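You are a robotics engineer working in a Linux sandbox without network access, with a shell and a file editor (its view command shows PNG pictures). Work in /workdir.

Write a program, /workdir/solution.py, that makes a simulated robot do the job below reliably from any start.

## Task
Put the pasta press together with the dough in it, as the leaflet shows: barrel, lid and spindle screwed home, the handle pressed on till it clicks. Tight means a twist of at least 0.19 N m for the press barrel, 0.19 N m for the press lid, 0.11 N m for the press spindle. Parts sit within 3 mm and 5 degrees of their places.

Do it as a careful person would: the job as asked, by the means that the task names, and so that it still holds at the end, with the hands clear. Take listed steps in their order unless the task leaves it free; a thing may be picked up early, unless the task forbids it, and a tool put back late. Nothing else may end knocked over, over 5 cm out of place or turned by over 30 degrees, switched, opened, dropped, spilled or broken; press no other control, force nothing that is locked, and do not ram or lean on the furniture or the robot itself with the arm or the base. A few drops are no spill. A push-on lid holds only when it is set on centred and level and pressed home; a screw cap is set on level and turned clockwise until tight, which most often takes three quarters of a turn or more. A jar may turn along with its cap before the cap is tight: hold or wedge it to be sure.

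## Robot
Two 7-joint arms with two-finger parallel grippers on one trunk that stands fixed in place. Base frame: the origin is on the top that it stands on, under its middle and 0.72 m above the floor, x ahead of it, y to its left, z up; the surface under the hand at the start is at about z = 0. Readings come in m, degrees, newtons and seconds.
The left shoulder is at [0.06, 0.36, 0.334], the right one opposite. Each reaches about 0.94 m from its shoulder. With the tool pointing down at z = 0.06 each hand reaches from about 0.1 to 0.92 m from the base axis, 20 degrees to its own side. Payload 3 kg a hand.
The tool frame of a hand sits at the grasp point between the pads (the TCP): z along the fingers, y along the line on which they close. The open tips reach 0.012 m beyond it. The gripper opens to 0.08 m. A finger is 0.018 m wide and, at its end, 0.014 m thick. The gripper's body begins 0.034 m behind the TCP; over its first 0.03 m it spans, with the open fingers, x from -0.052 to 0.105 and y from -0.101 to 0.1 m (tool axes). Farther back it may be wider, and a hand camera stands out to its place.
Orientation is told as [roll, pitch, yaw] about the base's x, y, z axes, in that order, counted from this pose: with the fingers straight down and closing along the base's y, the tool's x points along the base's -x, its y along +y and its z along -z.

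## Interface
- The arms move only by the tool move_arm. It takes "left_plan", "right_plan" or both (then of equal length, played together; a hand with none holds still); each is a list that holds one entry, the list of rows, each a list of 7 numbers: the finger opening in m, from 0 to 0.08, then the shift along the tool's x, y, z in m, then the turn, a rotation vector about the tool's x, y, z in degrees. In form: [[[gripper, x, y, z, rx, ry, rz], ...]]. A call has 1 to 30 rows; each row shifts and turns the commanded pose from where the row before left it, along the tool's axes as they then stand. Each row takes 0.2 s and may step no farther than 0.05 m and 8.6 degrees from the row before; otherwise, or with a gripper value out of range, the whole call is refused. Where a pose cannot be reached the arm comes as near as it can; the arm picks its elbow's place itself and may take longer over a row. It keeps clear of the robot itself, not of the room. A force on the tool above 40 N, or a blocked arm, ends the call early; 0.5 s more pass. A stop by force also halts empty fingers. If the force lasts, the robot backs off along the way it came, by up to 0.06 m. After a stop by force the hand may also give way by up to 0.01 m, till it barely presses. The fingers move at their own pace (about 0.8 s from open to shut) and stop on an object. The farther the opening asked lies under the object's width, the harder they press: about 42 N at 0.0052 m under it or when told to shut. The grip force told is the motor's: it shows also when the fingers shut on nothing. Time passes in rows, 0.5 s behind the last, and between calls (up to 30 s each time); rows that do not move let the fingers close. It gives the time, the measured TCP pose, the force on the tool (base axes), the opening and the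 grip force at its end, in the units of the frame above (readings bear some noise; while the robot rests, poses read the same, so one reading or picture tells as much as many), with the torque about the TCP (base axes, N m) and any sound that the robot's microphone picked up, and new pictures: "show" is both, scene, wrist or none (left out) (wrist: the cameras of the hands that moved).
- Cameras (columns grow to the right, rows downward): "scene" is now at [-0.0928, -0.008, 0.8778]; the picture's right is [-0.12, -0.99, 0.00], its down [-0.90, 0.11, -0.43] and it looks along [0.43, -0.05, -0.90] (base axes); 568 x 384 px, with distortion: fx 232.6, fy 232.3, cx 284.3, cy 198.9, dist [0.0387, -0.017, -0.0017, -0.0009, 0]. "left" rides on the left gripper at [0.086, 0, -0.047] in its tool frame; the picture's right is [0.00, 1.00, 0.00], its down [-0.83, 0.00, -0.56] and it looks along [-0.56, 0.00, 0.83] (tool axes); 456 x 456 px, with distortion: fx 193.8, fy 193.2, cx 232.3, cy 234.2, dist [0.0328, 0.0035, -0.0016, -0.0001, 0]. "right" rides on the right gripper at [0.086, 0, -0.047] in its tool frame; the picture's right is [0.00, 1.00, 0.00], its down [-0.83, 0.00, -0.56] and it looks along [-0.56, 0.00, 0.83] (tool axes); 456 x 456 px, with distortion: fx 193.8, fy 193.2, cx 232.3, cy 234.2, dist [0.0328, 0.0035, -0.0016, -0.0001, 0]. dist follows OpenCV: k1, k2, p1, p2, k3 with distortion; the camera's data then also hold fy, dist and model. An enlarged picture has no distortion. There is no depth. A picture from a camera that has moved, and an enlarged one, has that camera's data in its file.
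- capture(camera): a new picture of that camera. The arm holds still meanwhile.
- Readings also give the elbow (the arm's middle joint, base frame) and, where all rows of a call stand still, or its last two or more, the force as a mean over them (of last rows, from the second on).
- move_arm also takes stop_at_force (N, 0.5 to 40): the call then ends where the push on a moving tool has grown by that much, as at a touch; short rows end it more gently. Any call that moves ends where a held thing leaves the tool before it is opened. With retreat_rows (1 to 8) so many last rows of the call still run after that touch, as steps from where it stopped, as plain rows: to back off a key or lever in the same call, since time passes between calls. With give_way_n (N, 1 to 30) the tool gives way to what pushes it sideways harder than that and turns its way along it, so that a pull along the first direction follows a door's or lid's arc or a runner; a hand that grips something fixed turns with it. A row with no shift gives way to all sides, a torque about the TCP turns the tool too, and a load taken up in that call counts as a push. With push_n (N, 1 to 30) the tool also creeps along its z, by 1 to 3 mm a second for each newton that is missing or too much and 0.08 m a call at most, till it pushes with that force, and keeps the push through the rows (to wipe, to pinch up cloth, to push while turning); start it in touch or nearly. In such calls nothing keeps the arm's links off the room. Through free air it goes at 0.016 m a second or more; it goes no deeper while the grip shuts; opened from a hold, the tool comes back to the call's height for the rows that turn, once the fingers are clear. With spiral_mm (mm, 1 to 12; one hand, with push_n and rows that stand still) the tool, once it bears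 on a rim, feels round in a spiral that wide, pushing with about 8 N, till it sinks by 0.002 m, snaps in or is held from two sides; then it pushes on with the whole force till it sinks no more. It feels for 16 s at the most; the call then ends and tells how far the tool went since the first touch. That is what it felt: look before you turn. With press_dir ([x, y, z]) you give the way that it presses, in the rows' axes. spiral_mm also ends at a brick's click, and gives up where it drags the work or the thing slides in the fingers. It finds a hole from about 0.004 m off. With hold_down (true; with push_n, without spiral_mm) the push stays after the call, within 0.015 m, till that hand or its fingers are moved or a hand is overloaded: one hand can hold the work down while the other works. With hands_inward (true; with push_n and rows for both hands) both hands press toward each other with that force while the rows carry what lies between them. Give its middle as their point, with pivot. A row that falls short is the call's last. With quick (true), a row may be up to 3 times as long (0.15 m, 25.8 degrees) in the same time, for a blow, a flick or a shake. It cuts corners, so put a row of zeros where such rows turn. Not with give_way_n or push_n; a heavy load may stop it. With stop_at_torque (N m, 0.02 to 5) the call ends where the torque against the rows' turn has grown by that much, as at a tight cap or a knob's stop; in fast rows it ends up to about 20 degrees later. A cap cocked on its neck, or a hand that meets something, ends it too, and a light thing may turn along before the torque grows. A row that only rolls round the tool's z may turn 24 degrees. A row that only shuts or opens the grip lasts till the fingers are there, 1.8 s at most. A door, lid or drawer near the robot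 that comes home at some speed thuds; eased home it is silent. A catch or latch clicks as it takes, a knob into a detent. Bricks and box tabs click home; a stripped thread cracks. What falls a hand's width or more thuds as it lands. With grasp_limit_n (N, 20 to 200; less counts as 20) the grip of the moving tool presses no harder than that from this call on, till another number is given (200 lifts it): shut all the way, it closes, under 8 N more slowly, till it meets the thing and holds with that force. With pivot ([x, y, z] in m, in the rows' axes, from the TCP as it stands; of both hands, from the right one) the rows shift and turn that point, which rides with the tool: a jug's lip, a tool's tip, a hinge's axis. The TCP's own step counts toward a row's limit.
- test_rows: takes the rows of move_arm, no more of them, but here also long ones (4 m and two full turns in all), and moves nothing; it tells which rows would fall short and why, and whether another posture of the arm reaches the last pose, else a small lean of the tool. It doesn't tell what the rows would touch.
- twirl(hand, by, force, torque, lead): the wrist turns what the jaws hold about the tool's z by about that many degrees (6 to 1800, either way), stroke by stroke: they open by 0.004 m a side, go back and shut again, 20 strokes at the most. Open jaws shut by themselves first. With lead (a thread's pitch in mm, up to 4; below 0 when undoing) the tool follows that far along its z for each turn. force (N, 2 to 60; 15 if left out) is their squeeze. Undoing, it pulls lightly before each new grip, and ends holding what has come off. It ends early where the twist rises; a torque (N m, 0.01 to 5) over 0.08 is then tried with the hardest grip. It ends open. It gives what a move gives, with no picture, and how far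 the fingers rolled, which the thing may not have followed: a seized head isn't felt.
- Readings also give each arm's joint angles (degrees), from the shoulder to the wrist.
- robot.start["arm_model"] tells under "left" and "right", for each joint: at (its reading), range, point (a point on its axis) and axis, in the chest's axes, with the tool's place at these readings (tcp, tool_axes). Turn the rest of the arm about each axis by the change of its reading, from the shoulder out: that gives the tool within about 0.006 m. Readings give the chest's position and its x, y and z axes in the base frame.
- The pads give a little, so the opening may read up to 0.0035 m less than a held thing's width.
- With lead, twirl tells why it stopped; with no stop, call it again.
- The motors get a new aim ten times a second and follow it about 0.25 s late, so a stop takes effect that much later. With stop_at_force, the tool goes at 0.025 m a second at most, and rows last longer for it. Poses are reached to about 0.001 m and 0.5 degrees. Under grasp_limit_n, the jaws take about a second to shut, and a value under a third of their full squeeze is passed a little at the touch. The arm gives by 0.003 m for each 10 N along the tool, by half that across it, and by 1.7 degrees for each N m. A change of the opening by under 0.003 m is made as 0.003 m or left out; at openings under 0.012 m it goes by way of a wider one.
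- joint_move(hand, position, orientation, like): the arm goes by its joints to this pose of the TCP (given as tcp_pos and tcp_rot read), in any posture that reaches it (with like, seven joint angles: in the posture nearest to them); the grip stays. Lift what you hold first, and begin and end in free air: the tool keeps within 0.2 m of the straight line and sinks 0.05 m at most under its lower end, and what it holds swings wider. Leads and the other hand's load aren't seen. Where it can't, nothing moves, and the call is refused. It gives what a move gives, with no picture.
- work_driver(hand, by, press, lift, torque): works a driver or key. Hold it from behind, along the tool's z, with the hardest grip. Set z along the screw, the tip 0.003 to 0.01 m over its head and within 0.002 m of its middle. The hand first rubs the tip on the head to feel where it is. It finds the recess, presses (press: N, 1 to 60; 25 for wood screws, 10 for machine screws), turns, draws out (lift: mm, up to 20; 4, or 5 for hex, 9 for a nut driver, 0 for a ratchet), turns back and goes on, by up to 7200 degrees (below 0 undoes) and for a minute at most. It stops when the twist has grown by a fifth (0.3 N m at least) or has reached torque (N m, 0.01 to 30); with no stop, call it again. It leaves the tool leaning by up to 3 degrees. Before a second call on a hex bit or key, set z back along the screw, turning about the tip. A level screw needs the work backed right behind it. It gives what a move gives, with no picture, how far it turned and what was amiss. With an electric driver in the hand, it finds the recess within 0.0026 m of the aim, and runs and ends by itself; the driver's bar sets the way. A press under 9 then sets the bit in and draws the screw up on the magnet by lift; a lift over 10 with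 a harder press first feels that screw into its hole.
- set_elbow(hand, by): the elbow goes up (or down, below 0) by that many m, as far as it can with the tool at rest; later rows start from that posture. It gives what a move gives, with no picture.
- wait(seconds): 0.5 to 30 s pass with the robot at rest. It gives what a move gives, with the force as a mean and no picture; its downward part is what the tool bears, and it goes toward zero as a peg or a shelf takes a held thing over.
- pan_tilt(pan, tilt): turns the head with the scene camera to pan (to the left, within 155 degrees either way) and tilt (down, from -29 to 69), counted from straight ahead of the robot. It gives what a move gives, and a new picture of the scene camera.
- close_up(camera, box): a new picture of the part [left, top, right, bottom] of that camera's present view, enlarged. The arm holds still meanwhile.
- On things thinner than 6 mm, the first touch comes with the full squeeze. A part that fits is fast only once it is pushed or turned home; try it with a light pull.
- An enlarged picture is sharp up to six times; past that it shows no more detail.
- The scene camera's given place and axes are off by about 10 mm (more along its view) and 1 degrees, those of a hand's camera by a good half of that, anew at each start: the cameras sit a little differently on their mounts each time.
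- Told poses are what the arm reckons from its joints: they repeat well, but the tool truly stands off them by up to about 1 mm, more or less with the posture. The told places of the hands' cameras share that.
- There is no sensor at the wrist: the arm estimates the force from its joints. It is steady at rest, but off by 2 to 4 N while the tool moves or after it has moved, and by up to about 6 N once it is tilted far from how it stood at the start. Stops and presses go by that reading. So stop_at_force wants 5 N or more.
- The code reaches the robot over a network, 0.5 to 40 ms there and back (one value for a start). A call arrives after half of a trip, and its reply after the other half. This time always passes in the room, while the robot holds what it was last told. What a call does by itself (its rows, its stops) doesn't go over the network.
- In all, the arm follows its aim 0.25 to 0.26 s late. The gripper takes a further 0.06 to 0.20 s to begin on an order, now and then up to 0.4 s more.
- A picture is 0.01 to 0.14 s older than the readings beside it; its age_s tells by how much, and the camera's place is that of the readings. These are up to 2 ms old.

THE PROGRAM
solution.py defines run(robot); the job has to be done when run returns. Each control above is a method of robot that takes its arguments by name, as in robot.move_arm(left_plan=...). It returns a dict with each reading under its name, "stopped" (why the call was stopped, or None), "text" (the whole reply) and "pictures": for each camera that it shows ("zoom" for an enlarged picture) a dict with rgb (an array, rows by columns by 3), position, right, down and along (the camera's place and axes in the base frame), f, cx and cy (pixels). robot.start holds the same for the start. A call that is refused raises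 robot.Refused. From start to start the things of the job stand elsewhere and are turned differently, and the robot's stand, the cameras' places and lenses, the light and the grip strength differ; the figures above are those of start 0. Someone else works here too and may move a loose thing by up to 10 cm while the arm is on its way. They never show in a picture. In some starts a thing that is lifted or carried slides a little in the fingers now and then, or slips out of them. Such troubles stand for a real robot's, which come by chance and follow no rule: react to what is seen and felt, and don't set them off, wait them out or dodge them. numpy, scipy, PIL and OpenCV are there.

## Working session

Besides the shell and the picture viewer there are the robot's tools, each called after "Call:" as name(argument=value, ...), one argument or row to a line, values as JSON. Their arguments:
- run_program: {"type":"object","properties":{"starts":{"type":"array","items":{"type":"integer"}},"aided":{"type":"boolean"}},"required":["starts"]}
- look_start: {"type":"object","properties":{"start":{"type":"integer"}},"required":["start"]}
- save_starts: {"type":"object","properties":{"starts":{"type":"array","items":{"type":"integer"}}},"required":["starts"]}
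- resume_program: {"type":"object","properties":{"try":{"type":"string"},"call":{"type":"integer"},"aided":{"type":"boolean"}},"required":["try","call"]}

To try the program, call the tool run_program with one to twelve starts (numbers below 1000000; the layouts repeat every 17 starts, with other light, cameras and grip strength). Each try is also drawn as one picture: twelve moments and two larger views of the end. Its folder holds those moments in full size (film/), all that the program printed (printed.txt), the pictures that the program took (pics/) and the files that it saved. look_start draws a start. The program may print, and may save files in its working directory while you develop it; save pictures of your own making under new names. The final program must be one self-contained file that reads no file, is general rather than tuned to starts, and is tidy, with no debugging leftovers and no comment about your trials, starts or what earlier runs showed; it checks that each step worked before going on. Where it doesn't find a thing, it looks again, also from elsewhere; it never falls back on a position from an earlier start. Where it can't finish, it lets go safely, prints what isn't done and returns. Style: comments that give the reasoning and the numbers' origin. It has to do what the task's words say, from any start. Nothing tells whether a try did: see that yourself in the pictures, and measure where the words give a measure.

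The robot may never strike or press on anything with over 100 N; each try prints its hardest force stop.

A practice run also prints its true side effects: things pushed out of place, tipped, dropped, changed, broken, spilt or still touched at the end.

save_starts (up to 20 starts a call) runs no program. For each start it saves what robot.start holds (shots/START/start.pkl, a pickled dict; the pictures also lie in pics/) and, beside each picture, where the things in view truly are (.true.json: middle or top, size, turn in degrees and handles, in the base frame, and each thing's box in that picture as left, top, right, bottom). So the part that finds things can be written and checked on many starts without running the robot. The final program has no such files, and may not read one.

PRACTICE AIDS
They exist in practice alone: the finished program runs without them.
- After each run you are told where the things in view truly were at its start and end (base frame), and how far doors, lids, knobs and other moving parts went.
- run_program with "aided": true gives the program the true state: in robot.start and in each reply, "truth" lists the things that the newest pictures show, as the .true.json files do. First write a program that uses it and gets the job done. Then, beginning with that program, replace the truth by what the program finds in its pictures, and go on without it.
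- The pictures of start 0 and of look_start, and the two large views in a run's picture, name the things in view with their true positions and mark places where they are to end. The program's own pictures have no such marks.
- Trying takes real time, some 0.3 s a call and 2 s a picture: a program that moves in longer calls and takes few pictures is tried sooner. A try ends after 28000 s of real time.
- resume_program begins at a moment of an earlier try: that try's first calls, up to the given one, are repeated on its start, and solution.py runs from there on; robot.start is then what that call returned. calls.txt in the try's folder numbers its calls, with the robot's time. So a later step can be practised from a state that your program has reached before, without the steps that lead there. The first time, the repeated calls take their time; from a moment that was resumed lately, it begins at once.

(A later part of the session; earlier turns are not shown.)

View /tmp/a.png

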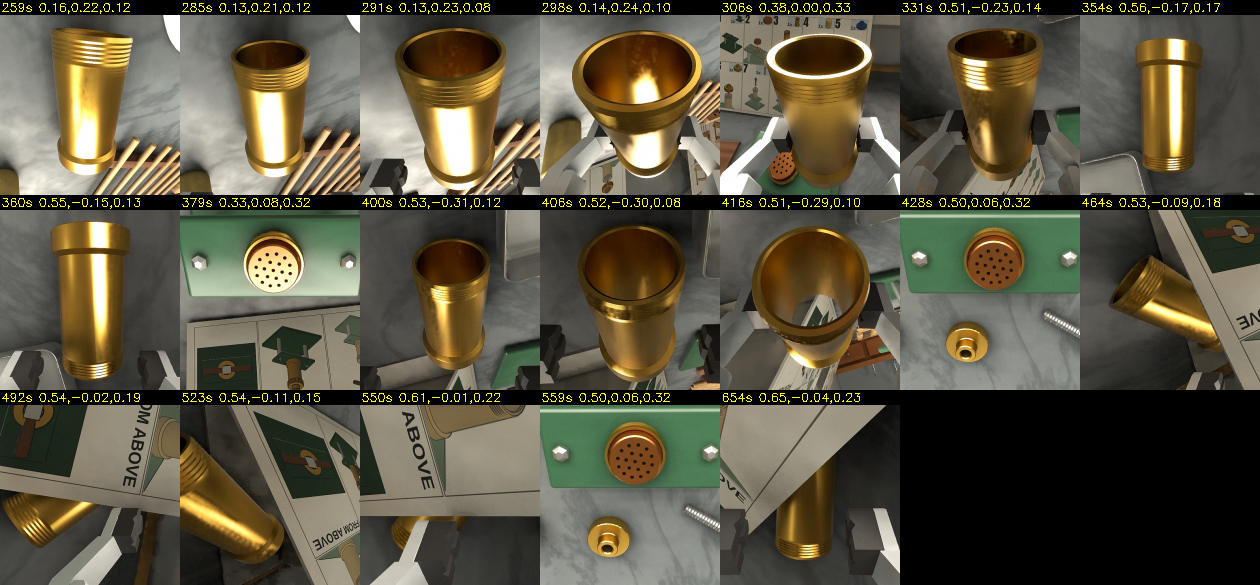

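```bash
cd /workdir; python3 - <<'EOF'
import cv2,numpy as np
T=[]
for s in (18706,18715,18701,18702,18707,18708,18709,18711,18716,18723):
    a=cv2.imread(f'runs/064_start{s}/film.png')[600:]
    a=cv2.resize(a,(800,250),interpolation=cv2.INTER_AREA);cv2.putText(a,str(s),(4,20),0,.7,(0,255,0),2);T.append(a)
cv2.imwrite('/tmp/a.png',np.vstack([np.hstack(T[i:i+2]) for i in range(0,10,2)]))
EOF
cmp solution.py runs/064_start18723/solution.py && echo "solution.py is the file that was tried"; grep -cE "pickle|imwrite|open\(|truth" solution.py; awk 'length>120' solution.py | wc -l
```

```text
solution.py is the file that was tried
0
0
```

View /tmp/a.png

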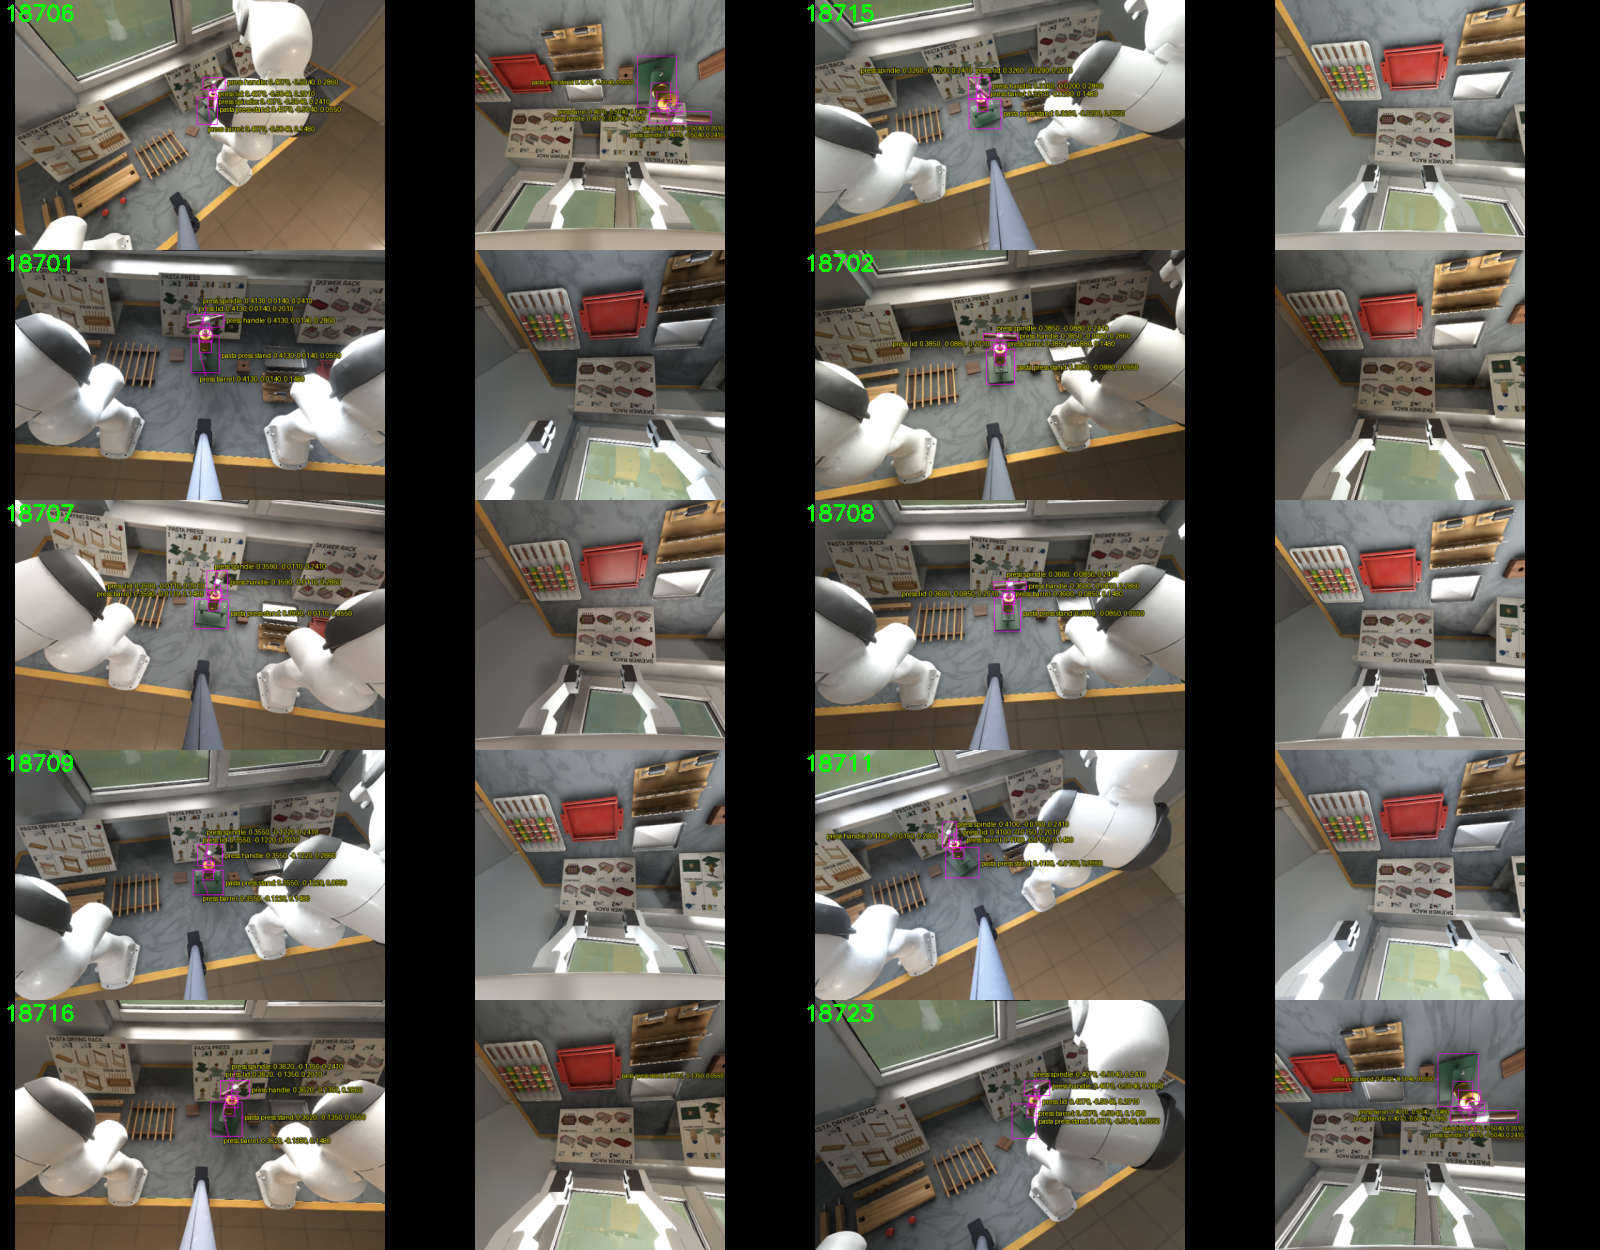

